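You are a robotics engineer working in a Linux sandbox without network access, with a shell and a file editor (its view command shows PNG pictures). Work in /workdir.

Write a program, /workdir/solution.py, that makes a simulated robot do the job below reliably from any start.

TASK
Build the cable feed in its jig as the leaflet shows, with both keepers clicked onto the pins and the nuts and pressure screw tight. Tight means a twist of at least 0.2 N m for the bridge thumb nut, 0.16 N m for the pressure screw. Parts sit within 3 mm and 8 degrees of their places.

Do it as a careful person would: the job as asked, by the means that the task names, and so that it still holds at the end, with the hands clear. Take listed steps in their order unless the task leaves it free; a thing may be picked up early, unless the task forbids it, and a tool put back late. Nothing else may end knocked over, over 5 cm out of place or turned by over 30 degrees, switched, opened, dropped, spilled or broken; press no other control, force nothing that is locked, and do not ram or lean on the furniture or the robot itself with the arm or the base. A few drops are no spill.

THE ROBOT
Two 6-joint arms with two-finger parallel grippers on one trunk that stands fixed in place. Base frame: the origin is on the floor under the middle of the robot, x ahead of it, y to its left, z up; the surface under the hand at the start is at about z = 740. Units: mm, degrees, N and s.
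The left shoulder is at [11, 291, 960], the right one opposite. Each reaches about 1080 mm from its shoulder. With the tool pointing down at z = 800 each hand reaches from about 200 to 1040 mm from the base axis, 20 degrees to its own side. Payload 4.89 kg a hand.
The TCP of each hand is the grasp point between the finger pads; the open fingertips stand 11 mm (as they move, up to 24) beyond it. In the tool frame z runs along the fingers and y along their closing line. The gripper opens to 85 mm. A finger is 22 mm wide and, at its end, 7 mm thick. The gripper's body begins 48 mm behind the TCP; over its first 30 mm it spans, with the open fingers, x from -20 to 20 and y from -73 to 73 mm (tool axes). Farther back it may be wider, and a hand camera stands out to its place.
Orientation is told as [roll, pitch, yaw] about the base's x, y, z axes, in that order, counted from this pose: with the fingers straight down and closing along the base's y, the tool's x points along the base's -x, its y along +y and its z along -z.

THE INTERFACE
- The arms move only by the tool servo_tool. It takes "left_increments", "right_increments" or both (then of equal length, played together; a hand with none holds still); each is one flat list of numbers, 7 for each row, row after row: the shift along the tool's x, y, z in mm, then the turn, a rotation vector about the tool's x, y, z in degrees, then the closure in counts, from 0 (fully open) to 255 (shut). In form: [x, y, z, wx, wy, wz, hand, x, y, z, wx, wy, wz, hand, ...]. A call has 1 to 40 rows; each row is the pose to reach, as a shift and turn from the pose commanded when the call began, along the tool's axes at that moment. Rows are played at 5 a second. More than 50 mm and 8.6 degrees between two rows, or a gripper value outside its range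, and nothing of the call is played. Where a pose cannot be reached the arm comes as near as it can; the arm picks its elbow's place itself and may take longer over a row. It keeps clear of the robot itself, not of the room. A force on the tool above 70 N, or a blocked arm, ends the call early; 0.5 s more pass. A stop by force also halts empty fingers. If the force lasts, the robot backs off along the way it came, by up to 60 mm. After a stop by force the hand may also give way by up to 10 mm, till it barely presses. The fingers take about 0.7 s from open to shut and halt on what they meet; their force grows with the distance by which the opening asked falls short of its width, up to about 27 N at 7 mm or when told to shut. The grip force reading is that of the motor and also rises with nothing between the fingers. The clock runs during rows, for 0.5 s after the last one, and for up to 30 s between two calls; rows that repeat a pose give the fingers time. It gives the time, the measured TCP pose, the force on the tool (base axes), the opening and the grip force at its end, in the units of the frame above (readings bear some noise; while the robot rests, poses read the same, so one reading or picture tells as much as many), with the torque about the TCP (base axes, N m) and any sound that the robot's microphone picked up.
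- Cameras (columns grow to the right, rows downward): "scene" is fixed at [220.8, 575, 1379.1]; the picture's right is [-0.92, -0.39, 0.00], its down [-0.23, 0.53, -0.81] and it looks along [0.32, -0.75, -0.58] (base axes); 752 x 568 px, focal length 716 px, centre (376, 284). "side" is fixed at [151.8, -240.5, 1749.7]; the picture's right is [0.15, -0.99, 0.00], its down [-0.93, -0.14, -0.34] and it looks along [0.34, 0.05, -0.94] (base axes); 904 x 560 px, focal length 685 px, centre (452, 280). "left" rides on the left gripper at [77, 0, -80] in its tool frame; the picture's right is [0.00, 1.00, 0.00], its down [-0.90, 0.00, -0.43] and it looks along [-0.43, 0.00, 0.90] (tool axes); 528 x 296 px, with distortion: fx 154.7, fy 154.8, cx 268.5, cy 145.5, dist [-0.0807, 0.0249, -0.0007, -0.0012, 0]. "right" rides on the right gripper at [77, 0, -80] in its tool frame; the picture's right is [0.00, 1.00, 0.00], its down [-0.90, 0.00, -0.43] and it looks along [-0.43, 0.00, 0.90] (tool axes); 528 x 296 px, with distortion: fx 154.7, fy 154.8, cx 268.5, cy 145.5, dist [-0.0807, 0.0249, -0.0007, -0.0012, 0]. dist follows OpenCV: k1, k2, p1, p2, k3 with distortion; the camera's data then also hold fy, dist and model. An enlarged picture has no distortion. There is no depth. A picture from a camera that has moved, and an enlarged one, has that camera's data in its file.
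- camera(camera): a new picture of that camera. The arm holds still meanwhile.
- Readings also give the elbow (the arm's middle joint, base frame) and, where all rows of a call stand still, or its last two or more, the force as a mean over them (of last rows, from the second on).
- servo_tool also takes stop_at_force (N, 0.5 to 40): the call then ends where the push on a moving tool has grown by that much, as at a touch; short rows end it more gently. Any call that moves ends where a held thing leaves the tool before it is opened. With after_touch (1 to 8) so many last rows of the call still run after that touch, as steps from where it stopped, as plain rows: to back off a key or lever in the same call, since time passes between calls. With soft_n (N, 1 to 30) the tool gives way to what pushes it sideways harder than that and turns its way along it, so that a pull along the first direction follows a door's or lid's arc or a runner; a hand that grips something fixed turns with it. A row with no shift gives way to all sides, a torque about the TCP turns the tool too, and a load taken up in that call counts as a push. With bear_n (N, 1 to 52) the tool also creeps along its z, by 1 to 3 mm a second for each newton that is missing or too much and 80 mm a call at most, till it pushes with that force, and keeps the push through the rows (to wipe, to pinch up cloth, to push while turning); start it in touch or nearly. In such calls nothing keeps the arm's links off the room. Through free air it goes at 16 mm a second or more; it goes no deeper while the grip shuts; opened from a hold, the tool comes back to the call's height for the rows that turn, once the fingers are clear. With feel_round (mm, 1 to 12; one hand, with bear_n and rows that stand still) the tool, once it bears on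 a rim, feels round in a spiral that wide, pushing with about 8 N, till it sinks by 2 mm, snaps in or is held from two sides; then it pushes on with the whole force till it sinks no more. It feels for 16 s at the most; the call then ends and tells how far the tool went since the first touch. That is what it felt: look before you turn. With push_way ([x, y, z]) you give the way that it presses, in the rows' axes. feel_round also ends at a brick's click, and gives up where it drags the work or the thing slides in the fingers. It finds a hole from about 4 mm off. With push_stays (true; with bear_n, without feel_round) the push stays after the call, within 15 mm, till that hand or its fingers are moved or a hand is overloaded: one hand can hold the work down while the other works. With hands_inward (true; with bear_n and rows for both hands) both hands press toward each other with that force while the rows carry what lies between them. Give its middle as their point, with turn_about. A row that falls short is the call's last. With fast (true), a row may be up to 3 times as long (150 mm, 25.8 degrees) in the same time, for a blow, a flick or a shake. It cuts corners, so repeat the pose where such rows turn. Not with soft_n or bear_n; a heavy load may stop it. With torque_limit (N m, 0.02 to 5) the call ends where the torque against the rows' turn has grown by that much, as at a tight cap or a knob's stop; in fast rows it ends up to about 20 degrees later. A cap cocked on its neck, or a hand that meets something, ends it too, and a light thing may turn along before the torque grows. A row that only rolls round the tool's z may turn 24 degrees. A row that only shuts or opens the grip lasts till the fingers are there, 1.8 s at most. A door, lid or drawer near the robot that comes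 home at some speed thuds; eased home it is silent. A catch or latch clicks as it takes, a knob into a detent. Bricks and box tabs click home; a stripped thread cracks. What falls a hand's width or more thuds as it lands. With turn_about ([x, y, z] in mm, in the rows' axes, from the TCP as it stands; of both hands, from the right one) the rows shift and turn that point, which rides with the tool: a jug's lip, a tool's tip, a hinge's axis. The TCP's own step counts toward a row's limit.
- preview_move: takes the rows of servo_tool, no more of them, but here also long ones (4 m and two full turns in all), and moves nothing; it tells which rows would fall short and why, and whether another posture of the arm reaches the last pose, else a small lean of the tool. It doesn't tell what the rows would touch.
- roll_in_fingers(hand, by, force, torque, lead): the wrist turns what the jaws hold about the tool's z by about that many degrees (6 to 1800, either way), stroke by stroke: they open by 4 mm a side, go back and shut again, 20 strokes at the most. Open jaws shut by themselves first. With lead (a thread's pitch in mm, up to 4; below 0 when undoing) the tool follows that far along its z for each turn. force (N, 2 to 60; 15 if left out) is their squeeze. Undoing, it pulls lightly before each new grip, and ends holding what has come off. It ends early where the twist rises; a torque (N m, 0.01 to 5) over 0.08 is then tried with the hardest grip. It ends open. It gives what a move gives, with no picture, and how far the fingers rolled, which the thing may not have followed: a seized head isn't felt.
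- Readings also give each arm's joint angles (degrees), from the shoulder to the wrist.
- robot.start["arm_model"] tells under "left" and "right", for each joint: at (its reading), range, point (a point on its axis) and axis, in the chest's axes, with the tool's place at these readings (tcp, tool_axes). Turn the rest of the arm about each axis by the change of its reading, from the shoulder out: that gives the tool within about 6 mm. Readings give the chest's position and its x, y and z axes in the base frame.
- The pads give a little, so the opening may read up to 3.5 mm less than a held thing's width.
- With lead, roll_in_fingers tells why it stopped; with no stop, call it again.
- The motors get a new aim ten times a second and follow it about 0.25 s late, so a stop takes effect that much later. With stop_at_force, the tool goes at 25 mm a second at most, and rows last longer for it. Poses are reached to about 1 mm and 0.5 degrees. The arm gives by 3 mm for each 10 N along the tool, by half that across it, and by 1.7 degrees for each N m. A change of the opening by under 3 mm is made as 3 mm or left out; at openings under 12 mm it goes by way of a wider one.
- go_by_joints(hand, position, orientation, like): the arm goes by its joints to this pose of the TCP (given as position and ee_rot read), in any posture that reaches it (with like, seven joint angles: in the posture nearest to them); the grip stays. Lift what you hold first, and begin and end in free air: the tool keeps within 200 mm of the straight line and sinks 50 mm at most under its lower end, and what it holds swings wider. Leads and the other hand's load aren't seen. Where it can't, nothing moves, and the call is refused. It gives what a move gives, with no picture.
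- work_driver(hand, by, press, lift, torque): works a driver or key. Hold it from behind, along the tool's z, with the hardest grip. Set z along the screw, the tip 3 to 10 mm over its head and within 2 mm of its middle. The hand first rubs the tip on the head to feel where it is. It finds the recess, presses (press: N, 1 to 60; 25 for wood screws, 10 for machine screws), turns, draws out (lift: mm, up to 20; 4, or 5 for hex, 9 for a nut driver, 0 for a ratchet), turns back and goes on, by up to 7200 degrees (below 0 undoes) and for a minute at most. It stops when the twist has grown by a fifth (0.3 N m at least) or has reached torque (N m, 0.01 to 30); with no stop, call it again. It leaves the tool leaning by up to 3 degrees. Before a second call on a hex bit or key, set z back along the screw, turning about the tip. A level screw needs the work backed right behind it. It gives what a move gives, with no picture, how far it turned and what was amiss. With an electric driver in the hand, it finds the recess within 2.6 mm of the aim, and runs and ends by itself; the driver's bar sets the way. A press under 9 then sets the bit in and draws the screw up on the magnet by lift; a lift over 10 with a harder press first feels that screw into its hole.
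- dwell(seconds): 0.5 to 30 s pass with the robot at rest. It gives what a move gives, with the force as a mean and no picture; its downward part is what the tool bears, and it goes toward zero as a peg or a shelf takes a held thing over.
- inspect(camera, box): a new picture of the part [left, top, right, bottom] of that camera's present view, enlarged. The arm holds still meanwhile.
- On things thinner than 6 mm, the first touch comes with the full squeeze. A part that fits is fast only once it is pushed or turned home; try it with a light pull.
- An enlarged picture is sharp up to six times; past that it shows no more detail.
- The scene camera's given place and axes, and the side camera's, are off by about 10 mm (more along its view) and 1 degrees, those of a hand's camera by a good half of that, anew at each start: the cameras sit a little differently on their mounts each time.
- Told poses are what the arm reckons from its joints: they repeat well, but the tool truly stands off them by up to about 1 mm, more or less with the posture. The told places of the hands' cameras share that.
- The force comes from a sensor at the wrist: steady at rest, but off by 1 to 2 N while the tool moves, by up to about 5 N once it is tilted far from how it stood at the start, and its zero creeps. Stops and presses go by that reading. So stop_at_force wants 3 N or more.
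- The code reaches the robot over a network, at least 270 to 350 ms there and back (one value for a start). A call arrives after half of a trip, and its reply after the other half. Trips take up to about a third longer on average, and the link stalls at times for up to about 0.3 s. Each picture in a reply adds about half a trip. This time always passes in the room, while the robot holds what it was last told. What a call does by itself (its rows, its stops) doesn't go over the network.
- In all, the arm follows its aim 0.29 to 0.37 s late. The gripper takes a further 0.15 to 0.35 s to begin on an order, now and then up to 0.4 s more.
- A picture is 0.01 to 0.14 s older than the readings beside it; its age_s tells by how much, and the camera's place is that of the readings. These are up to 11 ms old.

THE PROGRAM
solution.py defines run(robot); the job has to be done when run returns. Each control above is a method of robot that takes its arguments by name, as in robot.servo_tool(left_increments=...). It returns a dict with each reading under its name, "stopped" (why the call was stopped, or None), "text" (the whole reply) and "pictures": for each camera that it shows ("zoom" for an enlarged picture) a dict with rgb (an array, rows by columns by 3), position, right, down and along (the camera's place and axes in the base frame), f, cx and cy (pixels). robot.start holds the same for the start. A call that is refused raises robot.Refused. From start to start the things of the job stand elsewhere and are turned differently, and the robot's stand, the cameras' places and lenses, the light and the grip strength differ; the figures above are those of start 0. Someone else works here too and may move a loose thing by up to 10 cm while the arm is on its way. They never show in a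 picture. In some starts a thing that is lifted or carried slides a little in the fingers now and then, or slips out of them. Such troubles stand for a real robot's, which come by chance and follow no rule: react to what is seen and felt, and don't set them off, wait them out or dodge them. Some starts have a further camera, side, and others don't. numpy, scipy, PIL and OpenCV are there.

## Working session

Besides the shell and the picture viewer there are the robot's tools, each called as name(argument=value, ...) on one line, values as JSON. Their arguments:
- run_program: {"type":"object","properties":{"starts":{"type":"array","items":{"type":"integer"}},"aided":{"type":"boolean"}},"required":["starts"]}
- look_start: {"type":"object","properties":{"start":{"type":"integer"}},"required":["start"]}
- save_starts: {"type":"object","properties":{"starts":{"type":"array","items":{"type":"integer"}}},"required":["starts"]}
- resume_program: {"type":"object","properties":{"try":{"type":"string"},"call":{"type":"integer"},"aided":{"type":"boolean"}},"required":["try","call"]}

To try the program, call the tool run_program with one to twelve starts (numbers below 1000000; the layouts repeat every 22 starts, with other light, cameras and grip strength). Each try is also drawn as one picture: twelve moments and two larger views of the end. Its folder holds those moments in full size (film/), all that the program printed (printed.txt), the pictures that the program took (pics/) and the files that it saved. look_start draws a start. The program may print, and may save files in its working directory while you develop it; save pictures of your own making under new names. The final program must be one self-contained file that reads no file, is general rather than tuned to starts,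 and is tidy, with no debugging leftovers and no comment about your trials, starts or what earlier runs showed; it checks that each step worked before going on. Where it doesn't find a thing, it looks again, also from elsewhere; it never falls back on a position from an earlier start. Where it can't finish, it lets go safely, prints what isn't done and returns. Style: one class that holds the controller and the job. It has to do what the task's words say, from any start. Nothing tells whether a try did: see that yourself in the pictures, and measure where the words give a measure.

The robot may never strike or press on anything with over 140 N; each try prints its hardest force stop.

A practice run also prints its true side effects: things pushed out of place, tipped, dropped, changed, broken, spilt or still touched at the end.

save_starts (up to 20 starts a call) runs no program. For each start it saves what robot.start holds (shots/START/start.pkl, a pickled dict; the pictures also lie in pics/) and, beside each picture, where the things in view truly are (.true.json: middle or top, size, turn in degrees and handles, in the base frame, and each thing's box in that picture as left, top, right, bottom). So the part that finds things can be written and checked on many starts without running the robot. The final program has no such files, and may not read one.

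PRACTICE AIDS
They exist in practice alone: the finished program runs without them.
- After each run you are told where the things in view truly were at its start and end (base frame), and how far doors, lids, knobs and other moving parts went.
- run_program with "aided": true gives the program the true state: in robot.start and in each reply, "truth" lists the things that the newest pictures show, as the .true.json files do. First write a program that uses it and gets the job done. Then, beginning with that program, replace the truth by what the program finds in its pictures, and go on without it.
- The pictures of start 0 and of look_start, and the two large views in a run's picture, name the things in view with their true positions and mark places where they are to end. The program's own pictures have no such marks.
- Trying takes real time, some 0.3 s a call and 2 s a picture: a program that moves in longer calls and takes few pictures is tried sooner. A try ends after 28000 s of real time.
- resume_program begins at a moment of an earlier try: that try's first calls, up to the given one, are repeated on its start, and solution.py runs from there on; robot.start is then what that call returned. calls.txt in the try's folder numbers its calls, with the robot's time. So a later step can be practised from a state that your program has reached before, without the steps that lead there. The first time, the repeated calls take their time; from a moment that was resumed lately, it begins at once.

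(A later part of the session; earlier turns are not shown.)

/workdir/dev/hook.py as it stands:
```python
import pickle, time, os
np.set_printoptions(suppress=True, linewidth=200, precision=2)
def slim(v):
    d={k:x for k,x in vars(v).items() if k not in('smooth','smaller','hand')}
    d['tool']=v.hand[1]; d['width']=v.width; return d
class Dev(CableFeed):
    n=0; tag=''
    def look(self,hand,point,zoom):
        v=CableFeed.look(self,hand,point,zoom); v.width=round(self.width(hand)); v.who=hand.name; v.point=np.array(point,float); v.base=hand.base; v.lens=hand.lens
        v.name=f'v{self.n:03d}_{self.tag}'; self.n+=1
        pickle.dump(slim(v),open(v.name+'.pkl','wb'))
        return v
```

View /workdir/pics/m.png

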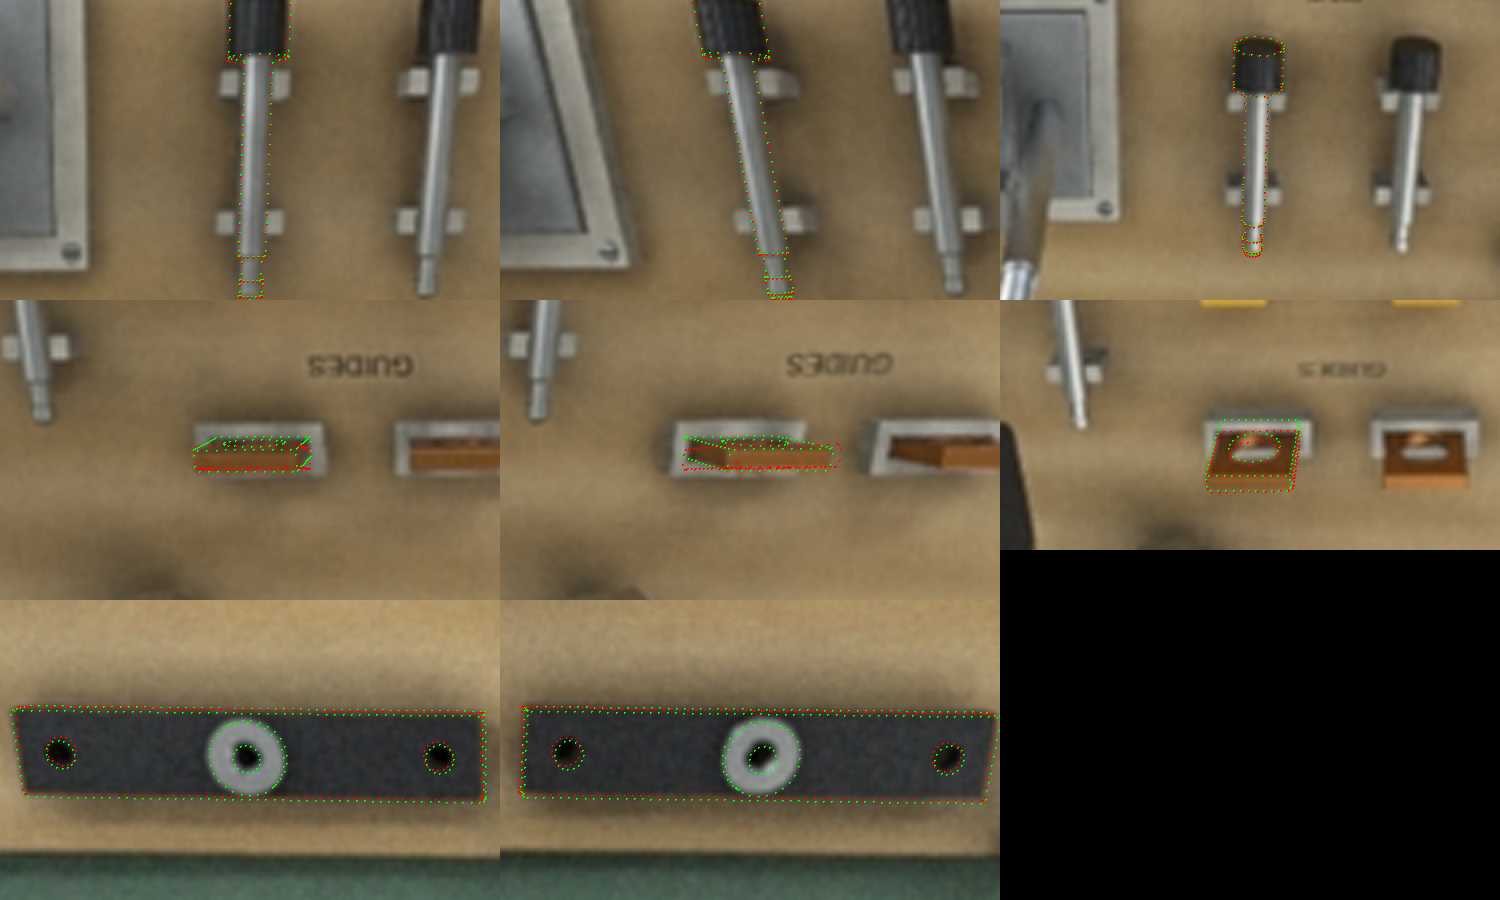

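```bash
cd /workdir && ls -la . src dev && cat build.py && cat src/a_geom.py
```

```text
.:
total 88
drwxr-xr-x  8 agent agent  4096 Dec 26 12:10 .
drwxr-xr-x 22 root  root   4096 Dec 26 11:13 ..
-rw-r--r--  1 agent agent   370 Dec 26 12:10 build.py
drwxr-xr-x  2 agent agent  4096 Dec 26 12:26 dev
-rw-r--r--  1 agent agent   707 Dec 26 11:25 mont.py
drwxr-xr-x  2 agent agent  4096 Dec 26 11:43 pics
drwxr-xr-x 21 agent agent  4096 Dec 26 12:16 runs
drwxr-xr-x 26 agent agent  4096 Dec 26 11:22 shots
-rw-r--r--  1 agent agent 39425 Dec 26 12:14 solution.py
drwxr-xr-x  2 agent agent  4096 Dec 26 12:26 src
drwxr-xr-x  3 agent agent  4096 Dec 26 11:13 start0
-rw-r--r--  1 agent agent   476 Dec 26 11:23 tl.py

dev:
total 38712
drwxr-xr-x 2 agent agent     4096 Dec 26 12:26 .
drwxr-xr-x 8 agent agent     4096 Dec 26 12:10 ..
-rw-r--r-- 1 agent agent     3420 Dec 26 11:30 ba.py
-rw-r--r-- 1 agent agent     2093 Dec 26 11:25 base0.py
-rw-r--r-- 1 agent agent     6017 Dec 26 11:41 dims.py
-rw-r--r-- 1 agent agent     4352 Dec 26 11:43 dims2.py
-rw-r--r-- 1 agent agent     1099 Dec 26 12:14 h_collect.py
-rw-r--r-- 1 agent agent      595 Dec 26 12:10 hook.py
-rw-r--r-- 1 agent agent 21193605 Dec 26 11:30 j0.pkl
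-rw-r--r-- 1 agent agent     1247 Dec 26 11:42 jigfit.pkl
-rw-r--r-- 1 agent agent 18367496 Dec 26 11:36 k0.pkl
-rw-r--r-- 1 agent agent     1311 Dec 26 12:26 lib.py
-rw-r--r-- 1 agent agent     1206 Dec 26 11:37 ortho.py
-rw-r--r-- 1 agent agent     1683 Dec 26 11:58 t1.py
-rw-r--r-- 1 agent agent     1533 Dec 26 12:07 t2.py
-rw-r--r-- 1 agent agent     1204 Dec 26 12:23 t3.py
-rw-r--r-- 1 agent agent      792 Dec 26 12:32 t4.py
-rw-r--r-- 1 agent agent      953 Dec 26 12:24 t_survey.py

src:
total 64
drwxr-xr-x 2 agent agent  4096 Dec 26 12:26 .
drwxr-xr-x 8 agent agent  4096 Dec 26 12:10 ..
-rw-r--r-- 1 agent agent  8668 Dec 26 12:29 a_geom.py
-rw-r--r-- 1 agent agent 10217 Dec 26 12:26 b_models.py
-rw-r--r-- 1 agent agent  5464 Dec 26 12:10 c_edges.py
-rw-r--r-- 1 agent agent  7851 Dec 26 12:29 d_search.py
-rw-r--r-- 1 agent agent  8167 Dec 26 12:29 d_spot.py
-rw-r--r-- 1 agent agent  7410 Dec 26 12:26 e_class.py
"""python3 build.py [dev/harness.py]  -> solution.py"""
import sys,glob,re
src=''.join(open(f).read() for f in sorted(glob.glob('/workdir/src/*.py')))
if len(sys.argv)>1:
    src+='\n'+open('/workdir/dev/hook.py').read()+'\n'+open(sys.argv[1]).read()
else:
    src=''.join(l for l in src.splitlines(True) if '# DEV' not in l)
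open('/workdir/solution.py','w').write(src)
import functools
import itertools
from types import SimpleNamespace as Record

import cv2
import numpy as np
from scipy.ndimage import binary_fill_holes
from scipy.optimize import least_squares
from scipy.spatial.transform import Rotation

X, Y, Z = np.eye(3)
Unfinished = RuntimeError


# ---------------------------------------------------------------- rigid motions (mm, degrees)

def unit(v):
    v = np.asarray(v, float)
    return v / np.maximum(np.linalg.norm(v, axis=-1, keepdims=True), 1e-9)


def turn(vector):
    """Rotation matrix of a rotation vector."""
    return cv2.Rodrigues(np.radians(np.asarray(vector, float)))[0]


def turn_of(R):
    """Rotation vector of a rotation matrix."""
    return Rotation.from_matrix(R[:3, :3]).as_rotvec(degrees=True)


def pose(p=(0, 0, 0), R=None):
    T = np.eye(4)
    T[:3, 3] = p
    if R is not None:
        T[:3, :3] = R
    return T


def spin(vector):
    return pose(R=turn(vector))


def nudge(x):
    """Pose of six numbers: a shift and a rotation vector."""
    return pose(x[:3], turn(x[3:6]))


def inverse(T):
    return pose(-T[:3, :3].T @ T[:3, 3], T[:3, :3].T)


def carry(T, points):
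    return np.asarray(points, float) @ T[:3, :3].T + T[:3, 3]


def shifted(T, by):
    return pose(T[:3, 3] + by, T[:3, :3])


def angle(a, b):
    return float(np.degrees(np.arccos(np.clip(unit(a) @ unit(b), -1, 1))))


def swing(a, b):
    """The smallest rotation that takes direction a to direction b."""
    axis = np.cross(unit(a), unit(b))
    if np.linalg.norm(axis) < 1e-6:
        axis = np.cross(a, X if abs(unit(a)[0]) < 0.8 else Y)
    return turn(unit(axis) * angle(a, b))


def gap(A, B):
    """Distance and angle between two poses."""
    return np.linalg.norm(A[:3, 3] - B[:3, 3]), np.linalg.norm(turn_of(A[:3, :3].T @ B[:3, :3]))


# ---------------------------------------------------------------- shapes: solids and their edges

def line(*corners):
    return [("line", np.array(a, float), np.array(b, float)) for a, b in zip(corners, corners[1:])]


def loop(*corners):
    return line(*corners, corners[0])


def oblong(x0, x1, y0, y1, z):
    return loop((x0, y0, z), (x1, y0, z), (x1, y1, z), (x0, y1, z))


def ring(radius, centre, axis=2):
    return [("ring", radius, np.array(centre, float), axis)]


def bulk(x0, x1, y0, y1, z0, z1):
    """A solid box that shows no edges of its own."""
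    return [("box", np.minimum((x0, y0, z0), (x1, y1, z1)), np.maximum((x0, y0, z0), (x1, y1, z1)))]


def block(x0, x1, y0, y1, z0, z1):
    uprights = [line((x, y, z0), (x, y, z1))[0] for x in (x0, x1) for y in (y0, y1)]
    return bulk(x0, x1, y0, y1, z0, z1) + oblong(x0, x1, y0, y1, z0) + oblong(x0, x1, y0, y1, z1) + uprights


def rod(radius, start, end, at=(0, 0, 0), axis=2, rims=(True, True)):
    at, along = np.array(at, float), np.eye(3)[axis]
    items = [("rod", radius, at + along * (start + end) / 2, axis, abs(end - start) / 2)]
    for height, shown in zip((start, end), rims):
        if shown:
            items += ring(radius, at + along * height, axis)
    return items


def shape(items, step=1.5):
    """Collects items into solids and into points, with directions, along the edges."""
    points, ways = [np.zeros((0, 3))], [np.zeros((0, 3))]
    for kind, *data in items:
        if kind == "line":
            a, b = data
            n = max(1, int(np.linalg.norm(b - a) / step + 0.37))
            points.append(a + np.outer((np.arange(n) + 0.5) / n, b - a))
            ways.append(np.tile(unit(b - a), (n, 1)))
        elif kind == "ring":
            radius, centre, axis = data
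            t = np.linspace(0, 2 * np.pi, max(16, int(2 * np.pi * radius / step)), endpoint=False)[:, None]
            u, v = np.eye(3)[(axis + 1) % 3], np.eye(3)[(axis + 2) % 3]
            points.append(centre + radius * (np.cos(t) * u + np.sin(t) * v))
            ways.append(np.cos(t) * v - np.sin(t) * u)
    boxes = np.array([item[1:] for item in items if item[0] == "box"], float).reshape(-1, 2, 3)
    body = Record(points=np.vstack(points), ways=np.vstack(ways), step=step, low=boxes[:, 0], high=boxes[:, 1],
                  rods=[item[1:] for item in items if item[0] == "rod"])
    ends = [centre + side * np.where(np.eye(3)[axis], half, radius)
            for radius, centre, axis, half in body.rods for side in (-1, 1)]
    corners = np.vstack([body.low, body.high, *ends])
    body.bounds = np.array([corners.min(0), corners.max(0)])
    eye = np.array([-100.0, 60, 300])
    body.usual = 0.85 * open_to(body, contour(body, eye)[0], eye).sum()
    return body


def skin(body, step):
    """Points all over the surfaces of the body's solids."""
    def spread(a, b):
        return np.linspace(a, b, int((b - a) / step) + 2)

    points = []
    for low, high in zip(body.low, body.high):
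        grid = np.stack(np.meshgrid(*map(spread, low, high)), -1).reshape(-1, 3)
        points.append(grid[((grid == low) | (grid == high)).any(1)])
    for radius, centre, axis, half in body.rods:
        u, v, along = np.roll(np.eye(3), -axis - 1, 0)
        for r, height in itertools.product(spread(0, radius), spread(-half, half)):
            if r == radius or abs(height) == half:
                t = spread(0, 2 * np.pi * r)[1:, None] / max(r, 1e-9)
                points.append(centre + height * along + r * (np.cos(t) * u + np.sin(t) * v))
    return np.vstack(points)


def entry(body, origins, rays, margin):
    """How far along each ray (in its own lengths) the body, grown by the margin, is first met."""
    origins, rays = np.broadcast_arrays(origins, np.where(np.abs(rays) < 1e-9, 1e-9, rays))
    first = np.full(len(rays), np.inf)
    if len(body.low):
        a = (body.low - margin - origins[:, None]) / rays[:, None]
        b = (body.high + margin - origins[:, None]) / rays[:, None]
        near, far = np.minimum(a, b).max(2), np.maximum(a, b).min(2)
        first = np.where((near < far) & (far > 0), near, np.inf).min(1)
    for radius, centre, axis, half in body.rods:
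        o, (i, j) = origins - centre, ((axis + 1) % 3, (axis + 2) % 3)
        a = rays[:, i] ** 2 + rays[:, j] ** 2
        b = o[:, i] * rays[:, i] + o[:, j] * rays[:, j]
        square = b * b - a * (o[:, i] ** 2 + o[:, j] ** 2 - (radius + margin) ** 2)
        root = np.sqrt(np.maximum(square, 0))
        ends = (np.array([[-1], [1]]) * (half + margin) - o[:, axis]) / rays[:, axis]
        near, far = np.maximum((-b - root) / a, ends.min(0)), np.minimum((root - b) / a, ends.max(0))
        first = np.minimum(first, np.where((square > 0) & (near < far) & (far > 0), near, np.inf))
    return first


def distance(body, points):
    """Distance of each point from the body, below zero inside it."""
    result = np.full(len(points), np.inf)
    if len(body.low):
        d = np.maximum(body.low - points[:, None], points[:, None] - body.high)
        result = (np.linalg.norm(np.maximum(d, 0), axis=2) + np.minimum(d.max(2), 0)).min(1)
    for radius, centre, axis, half in body.rods:
        o = points - centre
        a, b = np.hypot(o[:, (axis + 1) % 3], o[:, (axis + 2) % 3]) - radius, np.abs(o[:, axis]) - half
        result = np.minimum(result, np.hypot(np.maximum(a, 0), np.maximum(b, 0)) + np.minimum(np.maximum(a, b), 0))
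    return result


def clearance(points, obstacles, enough=12.0):
    """The least distance of the points from the obstacles, which are (shape, pose) pairs."""
    least = enough
    for body, place in obstacles:
        local = carry(inverse(place), points)
        near = local[((local > body.bounds[0] - least) & (local < body.bounds[1] + least)).all(1)]
        if len(near):
            least = min(least, distance(body, near).min())
    return least


def contour(body, eye):
    """The body's edges and the sides of its rods as they lie for an eye in the body's frame."""
    points, ways = [body.points], [body.ways]
    for radius, centre, axis, half in body.rods:
        along = np.eye(3)[axis]
        across = (eye - centre) * (1 - along)
        away = np.linalg.norm(across)
        if away > 1.3 * radius:
            n = max(1, int(2 * half / body.step + 0.37))
            heights = np.outer(((np.arange(n) + 0.5) / n * 2 - 1) * half, along)
            u, share = across / away, radius / away
            v = np.cross(along, u) * np.sqrt(1 - share ** 2)
            points += [centre + heights + radius * (share * u + side * v) for side in (-1, 1)]
            ways.append(np.tile(along, (2 * n, 1)))
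    return np.vstack(points), np.vstack(ways)


def open_to(body, points, eye, margin=-0.12):
    """Which points the body does not hide from the eye."""
    return entry(body, points, eye - points, margin) > 1
```

```bash
cd /workdir && cat src/b_models.py src/c_edges.py
```

```text
# ---------------------------------------------------------------- the bench, in the jig's frame
# The origin lies on the board under the jig's middle; x points away from the robot, y to its left.

SIDES = (-1, 1)
BOARD_HEIGHT = 757.0
TABLE_Z = -17.0
POST_Y, POST_TOP = 57.0, 130.0
PIN_Y, PIN_Z = 21.0, 31.5
WALL_X, WALL_TOP = 25.0, 44.0
BOARD = (-150.0, 120.0, -330.0, 330.0)


def jig_shape():
    """The jig's frame with the feed's base in it."""
    items = bulk(-43.4, 43.4, -79.4, 79.4, 0, 7) + oblong(-43.4, 43.4, -79.4, 79.4, 7)
    items += bulk(-33.5, 33.5, -69.5, 69.5, 0, 9) + oblong(-33.5, 33.5, -69.5, 69.5, 9)
    items += loop((-25, -25, 12), (-25, 25, 12), (-25, 25, 21), (-25, -25, 21)) + bulk(-11, 11, -2.5, 2.5, 0, 30)
    wall_top = [(11, 46), (25, 46), (25, 9), (21.4, 9), (21.4, 14.4), (14.6, 14.4), (14.6, 9), (11, 9)]
    for a, b in itertools.product(SIDES, SIDES):
        items += ring(2.9, (a * 38.9, b * 74.9, 7.3)) + bulk(a * 11, a * 25, b * 9, b * 46, 0, WALL_TOP)
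        items += loop(*[(a * x, b * y, WALL_TOP) for x, y in wall_top])
        items += line((a * 25, b * 46, 9), (a * 25, b * 46, WALL_TOP))
        for x in (a * 11, a * 25):
            items += ring(4.4, (x, b * PIN_Y, PIN_Z), 0) + line((x, b * 9, 37), (x, b * 9, WALL_TOP))
        inner, outer = b * PIN_Y + a * 10.5, b * PIN_Y + a * 13.4
        items += bulk(25, 30.5, inner, outer, 0, 35) + oblong(25, 30.5, inner, outer, 35)
        items += line((30.5, inner, 20.3), (30.5, inner, 35)) + line((30.5, outer, 9), (30.5, outer, 35))
    for a in SIDES:
        items += bulk(a * 11, a * 25, -46, 46, 0, 37) + bulk(-11, 11, a * 39.5, a * 46, 0, 30)
        for x in (11, 14.6, 21.4, 25):
            items += line((a * x, -9, 37), (a * x, 9, 37))
        for y in (2.5, 39.5, 46):
            items += line((-10, a * y, 30), (10, a * y, 30))
        post = (0, a * POST_Y, 0)
        items += rod(5, 9, 105, post) + rod(4, 105, 129, post, rims=(False, False)) + ring(3, post + POST_TOP * Z)
        y = a * PIN_Y
        items += bulk(25, 30.5, y - 10.5, y + 10.5, 0, 20.3) + line((30.5, y - 10.5, 20.3), (30.5, y + 10.5, 20.3))
    return shape(items)


def holders_shape():
    """The pegs, cradles and sockets that are fixed on the board."""
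    items = rod(11.5, 0, 20, (2, -300, 0))
    for a in SIDES:
        for y in (-130, -185, -240):
            items += rod(4.5, 0, 11, (a * 28.5 - 3.5, y, 0))
        for y in (124, 191, 269):
            items += bulk(-107, -83, y + a * 13.5, y + a * 18.5, 0, 6)
        for x, y in itertools.product((-4, 31), (125, 175)):
            items += bulk(x - 3, x + 3, y + a * 4.5, y + a * 9, 0, 14)
    for y in (235, 293):
        items += bulk(-17, -3, y - 14.5, y + 14.5, 0, 8.5) + bulk(52.5, 67.5, y - 18.5, y + 18.5, 0, 8.5)
    return shape(items)


JIG = jig_shape()
HOLDERS = holders_shape()


# ---------------------------------------------------------------- the gripper, in the tool's frame

DOWN = np.diag([-1.0, 1.0, -1.0])


def finger_reach(width):
    """How far the fingertips stand beyond the TCP at this opening."""
    return np.sqrt(57.15 ** 2 - (width / 2 - 5.5) ** 2) - 32.95


@functools.lru_cache(maxsize=None)
def gripper(width):
    """The hand at an opening: its whole body with points on its surface, and the jaws that its camera sees."""
    tip, half = finger_reach(width), width / 2
    fingers, links = [], []
    for a in SIDES:
        fingers += bulk(-11, 11, a * half, a * (half + 6.5), tip - 37.5, tip)
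        fingers += bulk(-7.5, 7.5, a * half, a * (half + 13.5), tip - 37.5, tip - 6)
        links += bulk(-19.5, 19.5, a * (half + 1), a * (half + 30), -48, tip - 37.5)
        links += bulk(-15, 15, a * (half + 20), a * min(half + 50, 73), -48, tip - 46)
    rest = bulk(-20, 20, -73, 73, -80, -48) + bulk(-30, 30, -45, 45, -104, -66) + rod(45, -200, -104)
    rest += bulk(-56, -29, -18, 18, -122, -85) + bulk(63, 100, -22, 22, -118, -85)
    body = shape(fingers + links + rest)
    body.skin = np.vstack([skin(shape(fingers), 3.5), skin(shape(links + rest), 9)])
    body.jaws = shape(fingers + links)
    return body


# ---------------------------------------------------------------- the parts, each turned as it is when fitted

def roller_items(stubs):
    items = rod(17.9, -9.9, 9.9, axis=0)
    for a in SIDES:
        items += ring(12.9, a * 9.9 * X, 0) + ring(8.3, a * 9.9 * X, 0)
        items += rod(4, a * 9.9, a * 20, axis=0) if stubs else ring(4.1, a * 9.9 * X, 0)
    return items


def pin_items():
    return (rod(7.8, -38, -24, axis=0) + rod(3.7, -24, 25.8, axis=0, rims=(False, True))
            + rod(2.7, 25.8, 32.2, axis=0, rims=(False, False)) + rod(3.2, 32.2, 36.5, axis=0) + ring(2.5, 38 * X, 0))


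def keeper_items():
    items = bulk(-2.4, 2.4, -9.6, 9.6, -7, 19.5) + oblong(-2.4, 2.4, -9.6, 9.6, 19.5)
    for a, b in itertools.product(SIDES, SIDES):
        items += line(*[(a * 2.4, b * y, z) for y, z in ((9.6, 19.5), (9.6, -7), (8, -7), (8, -19.5), (3, -19.5), (3, -7))])
    return items + bulk(-2.4, 2.4, -8, -3, -19.5, -7) + bulk(-2.4, 2.4, 3, 8, -19.5, -7)


def guide_items():
    return block(-2.85, 2.85, -13.8, 13.8, -16.7, 16.7) + ring(8.6, 2.85 * X, 0) + ring(8.6, -2.85 * X, 0)


def bushing_items():
    return rod(10.9, 3, 12) + rod(6.7, -12, 3) + ring(5.2, 12 * Z) + ring(5.2, -12 * Z)


def nut_items():
    return rod(12.8, -5, 8) + rod(7, -8, -5) + ring(4.4, 8 * Z) + ring(4.4, -8 * Z)


def yoke_items():
    items = block(-23, 23, -70, 70, -8, 8)
    window = [(0, 19.7), (10.8, 19.7), (10.8, 4.5), (20.7, 4.5), (20.7, 0)]
    for a in SIDES:
        items += rod(3, 8, 15, 26 * a * Y) + ring(7.3, (0, a * POST_Y, 8)) + ring(7.3, (0, a * POST_Y, -8))
        items += oblong(-10.8, 10.8, -19.7, 19.7, -8)[a + 1:a + 3]
        for b in SIDES:
            items += line(*[(a * x, b * y, 8) for x, y in window])
    return items


def hood_items():
    items = block(-16, 16, -33, 33, -10, 10) + oblong(-11.5, 11.5, -19.5, 19.5, -10)
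    return items + ring(3.5, (0, 26, -10)) + ring(3.5, (0, -26, -10))


def bridge_items():
    items = block(-13, 13, -70, 70, -5, 5) + rod(11, 5, 8.7) + ring(4, 8.7 * Z)
    return items + [ring(4.3, (0, a * POST_Y, b * 5))[0] for a in SIDES for b in SIDES]


def screw_items():
    t = np.radians(np.arange(0, 360, 5))
    radius = 19.7 - 2.8 * (1 - np.cos(6 * t))
    items = rod(14, -7, 7, rims=(False, False)) + rod(8.7, -13, -7) + rod(3.8, -31.7, -13)
    for z in (-7, 7):
        items += loop(*np.c_[radius * np.cos(t), radius * np.sin(t), np.full(len(t), z)])
    return items + [rod(3.5, -7, 7, turn(Z * 60 * k) @ (16 * X))[0] for k in range(6)]


def hold(width, closing, tips, approach=-Z):
    """A grip on a part: the tool's pose in the part's frame when its fingertips meet at the given point."""
    frame = np.column_stack([np.cross(closing, approach), closing, approach])
    return Record(width=width, tool=pose(tips - finger_reach(width) * approach, frame))


def part_kind(name, items, colours, rests, seats, fit, sites, axis=None, turns=(Z * 180,)):
    """A kind of part.

    Rests are its directions that may point up when it lies loose.
    fit is the grip that it is fitted with, as (width, closing line, fingertips); sites are places where it may be
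    taken from any side, as (width, closing line, middle). Turns, and any turn about its axis, leave it the same.
    """
    body = shape(items, 1.0)
    body.skin = skin(body, 3)
    spins = [np.eye(3)] if axis is None else [turn(axis * 15 * k) for k in range(24)]
    twins = [pose(R=turn(vector) @ R) for vector in (0 * Z, *turns) for R in spins]
    width, closing, tips = fit
    return Record(name=name, body=body, outline=shape(items, 2.5), colours=colours.split(), rests=rests,
                  axis=axis, twins=twins, sites=sites, radius=np.linalg.norm(body.skin, axis=1).max(),
                  seats=[pose(seat) for seat in seats], holds=[hold(width, a * closing, np.array(tips)) for a in SIDES])


def both(x, y, z):
    return [(x, y, z), (x, -y, z)]


ROLLER = part_kind("lower roller", roller_items(False), "grey black red", (Z, X), both(0, PIN_Y, PIN_Z),
                   (20, X, (0, 0, 7)), [(36, Y, 0 * Z)], X)
PIN = part_kind("axle pin", pin_items(), "grey black", (Z, X), both(-1, PIN_Y, PIN_Z),
                (16, Y, (-36.5, 0, -6)), [(8, Y, 10 * X)], X, ())
KEEPER = part_kind("pin keeper", keeper_items(), "yellow", (Z, X, Y, -Z), both(27.8, PIN_Y, 39.8),
                   (19.2, Y, (0, 0, 7.5)), [(19.2, Y, -7 * Z), (5, X, -7 * Z)])
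SLEEVE = part_kind("spring sleeve", rod(9.9, -27, 27) + ring(5.4, 27 * Z) + ring(5.4, -27 * Z), "blue", (Z, X),
                   both(0, POST_Y, 37), (20, X, (0, 0, 15)), [(20, X, -13 * Z)], Z, (X * 180,))
GUIDE = part_kind("cable guide", guide_items(), "copper", (Z, X, Y), [(18, 0, 47), (-18, 0, 47)],
                  (27.6, Y, (0, 0, 6)), [(27.6, Y, -10 * Z), (6, X, -10 * Z)], turns=(Z * 180, X * 180, Y * 180))
YOKE = part_kind("roller yoke", yoke_items(), "grey black", (Z, -Z, X), [(0, 0, 72)], (46, X, (0, 0, -4)), [(46, X, 40 * Y)])
TOP_ROLLER = part_kind("top roller", roller_items(True), "grey black red", (Z, (14, 0, 10)), [(0, 0, 76)],
                       (20, X, (0, 0, 6)), [(36, Y, 0 * Z)], X)
BUSHING = part_kind("post bushing", bushing_items(), "copper", (Z, -Z, (15, 0, 4)), both(0, POST_Y, 77),
                    (22, X, (0, 0, 4)), [(13.4, X, -10 * Z)], Z, ())
HOOD = part_kind("roller hood", hood_items(), "red", (Z, -Z, X, Y), [(0, 0, 90)], (32, X, (0, 0, -4)), [(32, X, 26 * Y)])
BRIDGE = part_kind("feed bridge", bridge_items(), "black", (Z, -Z, X), [(0, 0, 110)],
                   (26, X, (0, 0, -3.5)), [(26, X, 40 * Y)])
NUT = part_kind("thumb nut", nut_items(), "yellow", (Z, -Z, X), both(0, POST_Y, 123),
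                (26, X, (0, 0, -3)), [(26, X, -8 * Z)], Z, ())
SCREW = part_kind("pressure screw", screw_items(), "black", (Z, -Z, (25, 0, 13)), [(0, 0, 131.7)],
                  (35, Y, (0, 0, -6)), [(8, X, -24 * Z)], turns=[Z * 60 * k for k in range(1, 6)])
LOOKALIKES = ((BRIDGE,), (YOKE,), (SCREW,), (HOOD,), (SLEEVE,), (ROLLER, TOP_ROLLER), (PIN,), (NUT, KEEPER), (BUSHING, GUIDE))
KINDS = [kind for group in LOOKALIKES for kind in group]


# ---------------------------------------------------------------- fitting shapes to pictures

def project(view, points):
    """Pixels of points given in the camera's frame."""
    return view.centre + view.f * points[..., :2] / np.maximum(points[..., 2:], 1.0)


def sample(image, pixels):
    pixels = pixels.astype(np.float32)
    return cv2.remap(image, pixels[..., 0], pixels[..., 1], cv2.INTER_LINEAR, borderMode=cv2.BORDER_REPLICATE)


def seen_edges(view, body, T, screens=()):
    """The edge points that show when T takes the body to the camera's frame.

    Screens are (shape, pose in the camera's frame) of whatever may stand in the way.
    Gives the points in the body's frame, their pixels, the normals there and the edges' foreshortening.
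    """
    eye = inverse(T)[:3, 3]
    points, ways = contour(body, eye)
    ahead = carry(T, points)
    pixels = project(view, ahead)
    keep = (ahead[:, 2] > 15) & (pixels > 3).all(1) & (pixels < view.size - 4).all(1)
    keep[keep] = open_to(body, points[keep], eye)
    for screen, place in screens:
        back = inverse(place)
        keep[keep] = open_to(screen, carry(back, ahead[keep]), back[:3, 3], -0.05)
    tangent = project(view, carry(T, points[keep] + 0.1 * ways[keep])) - pixels[keep]
    length = np.linalg.norm(tangent, axis=1) * ahead[keep, 2] / (0.1 * view.f)
    return points[keep], pixels[keep], unit(tangent)[:, ::-1] * (1, -1), np.minimum(length, 1.0)


def contrast(view, pixels, normals, reach):
    """How strong an edge is at each whole pixel along each normal, from 0 to 1, and its raw slope."""
    steps = np.arange(-reach - 1, reach + 2)[None, :, None]
    along = (normals[:, ::-1] * (1, -1))[:, None]
    before, on, after = (sample(view.smooth, pixels[:, None] + steps * normals[:, None] + k * along)
                         for k in (-1.5, 0, 1.5))
    mean = (before + on + after) / 3
    slope = np.linalg.norm(mean[:, 2:] - mean[:, :-2], axis=2) / 2
    aslant = np.linalg.norm(after - before, axis=2)[:, 1:-1] / 3
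    slope = np.maximum(slope - 0.7 * aslant, 0)
    return slope ** 2 / (slope ** 2 + EDGE_SLOPE ** 2), slope


def nearest_edges(view, pixels, normals, spread):
    """Offset along each normal to the likeliest edge, and how much that edge is worth."""
    reach = int(min(2.2 * spread + 2, 45))
    strength, slope = contrast(view, pixels, normals, reach)
    left, mid, right = slope[:, :-2], slope[:, 1:-1], slope[:, 2:]
    peak = (mid >= left) & (mid > right)
    offsets = np.arange(1 - reach, reach) + np.clip((right - left) / (2 * (2 * mid - left - right) + 1e-9), -0.5, 0.5)
    worth = peak * strength[:, 1:-1] * np.exp(-0.5 * (offsets / spread) ** 2)
    best = np.arange(len(pixels)), (worth * (mid + 1e-6) ** 0.3).argmax(1)
    return offsets[best], worth[best]


def fit_edges(views, body, place, start, slack, spreads, screens=None):
    """Finds the numbers x for which place(x)[i] lays the body's edges on those in views[i].

    Slack holds the numbers' likely distances from zero; spreads (mm) are the widths of successive searches.
    Gives x, the share of the edges that was found, and the uncertainty of x.
    """
    x, slack = np.array(start, float), np.asarray(slack, float)
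    found, normal = 0.0, np.diag(slack ** -2.0)
    for spread in spreads:
        poses = place(x)
        moved = [place(x + 1e-3 * step) for step in np.eye(len(x))]
        slopes, misses, worths, scales, shown = [], [], [], [], []
        for i, view in enumerate(views):
            points, pixels, normals, length = seen_edges(view, body, poses[i], screens[i] if screens else ())
            if len(points) < 5:
                continue
            grain = np.median(carry(poses[i], points)[:, 2]) / view.f
            width = max(spread / grain, 1.2)
            offsets, worth = nearest_edges(view, pixels, normals, width)
            others = np.array([m[i] for m in moved])
            ahead = points @ others[:, :3, :3].transpose(0, 2, 1) + others[:, None, :3, 3]
            slopes.append(((project(view, ahead) - pixels) * normals).sum(2).T * 1e3 * grain)
            misses.append(offsets * grain)
            worths.append(worth * length)
            scales.append(np.full(len(points), 0.5 * width * grain))
            shown.append(length)
        if not slopes:
            return x, 0.0, slack
        J, miss, worth, scale = map(np.concatenate, (slopes, misses, worths, scales))
        step = np.zeros(len(x))
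        for _ in range(5):
            weight = worth / (1 + ((miss - J @ step) / scale) ** 2) / (3 * scale) ** 2 * min(body.step, 3) / 3
            normal = J.T @ (weight[:, None] * J) + np.diag(slack ** -2.0)
            step = np.linalg.solve(normal, J.T @ (weight * miss) - x / slack ** 2)
        x = x + step
        found = worth.sum() / np.concatenate(shown).sum()
    return x, float(found), np.sqrt(np.diag(np.linalg.inv(normal)))


EDGE_SLOPE = 0.02


def make_view(picture):
    """A picture with its told camera pose and the smoothed logarithm of its colours."""
    u, _, vt = np.linalg.svd(np.stack([picture["right"], picture["down"], picture["along"]], 1))
    rgb = np.asarray(picture["rgb"])
    return Record(rgb=rgb, told=pose(picture["position"], u @ vt), f=float(picture["f"]),
                  centre=np.array([picture["cx"], picture["cy"]]) - 0.5, size=np.array(rgb.shape[1::-1]), smaller={},
                  smooth=np.log(cv2.GaussianBlur(rgb.astype(np.float32), (0, 0), 0.8) + 25))
```

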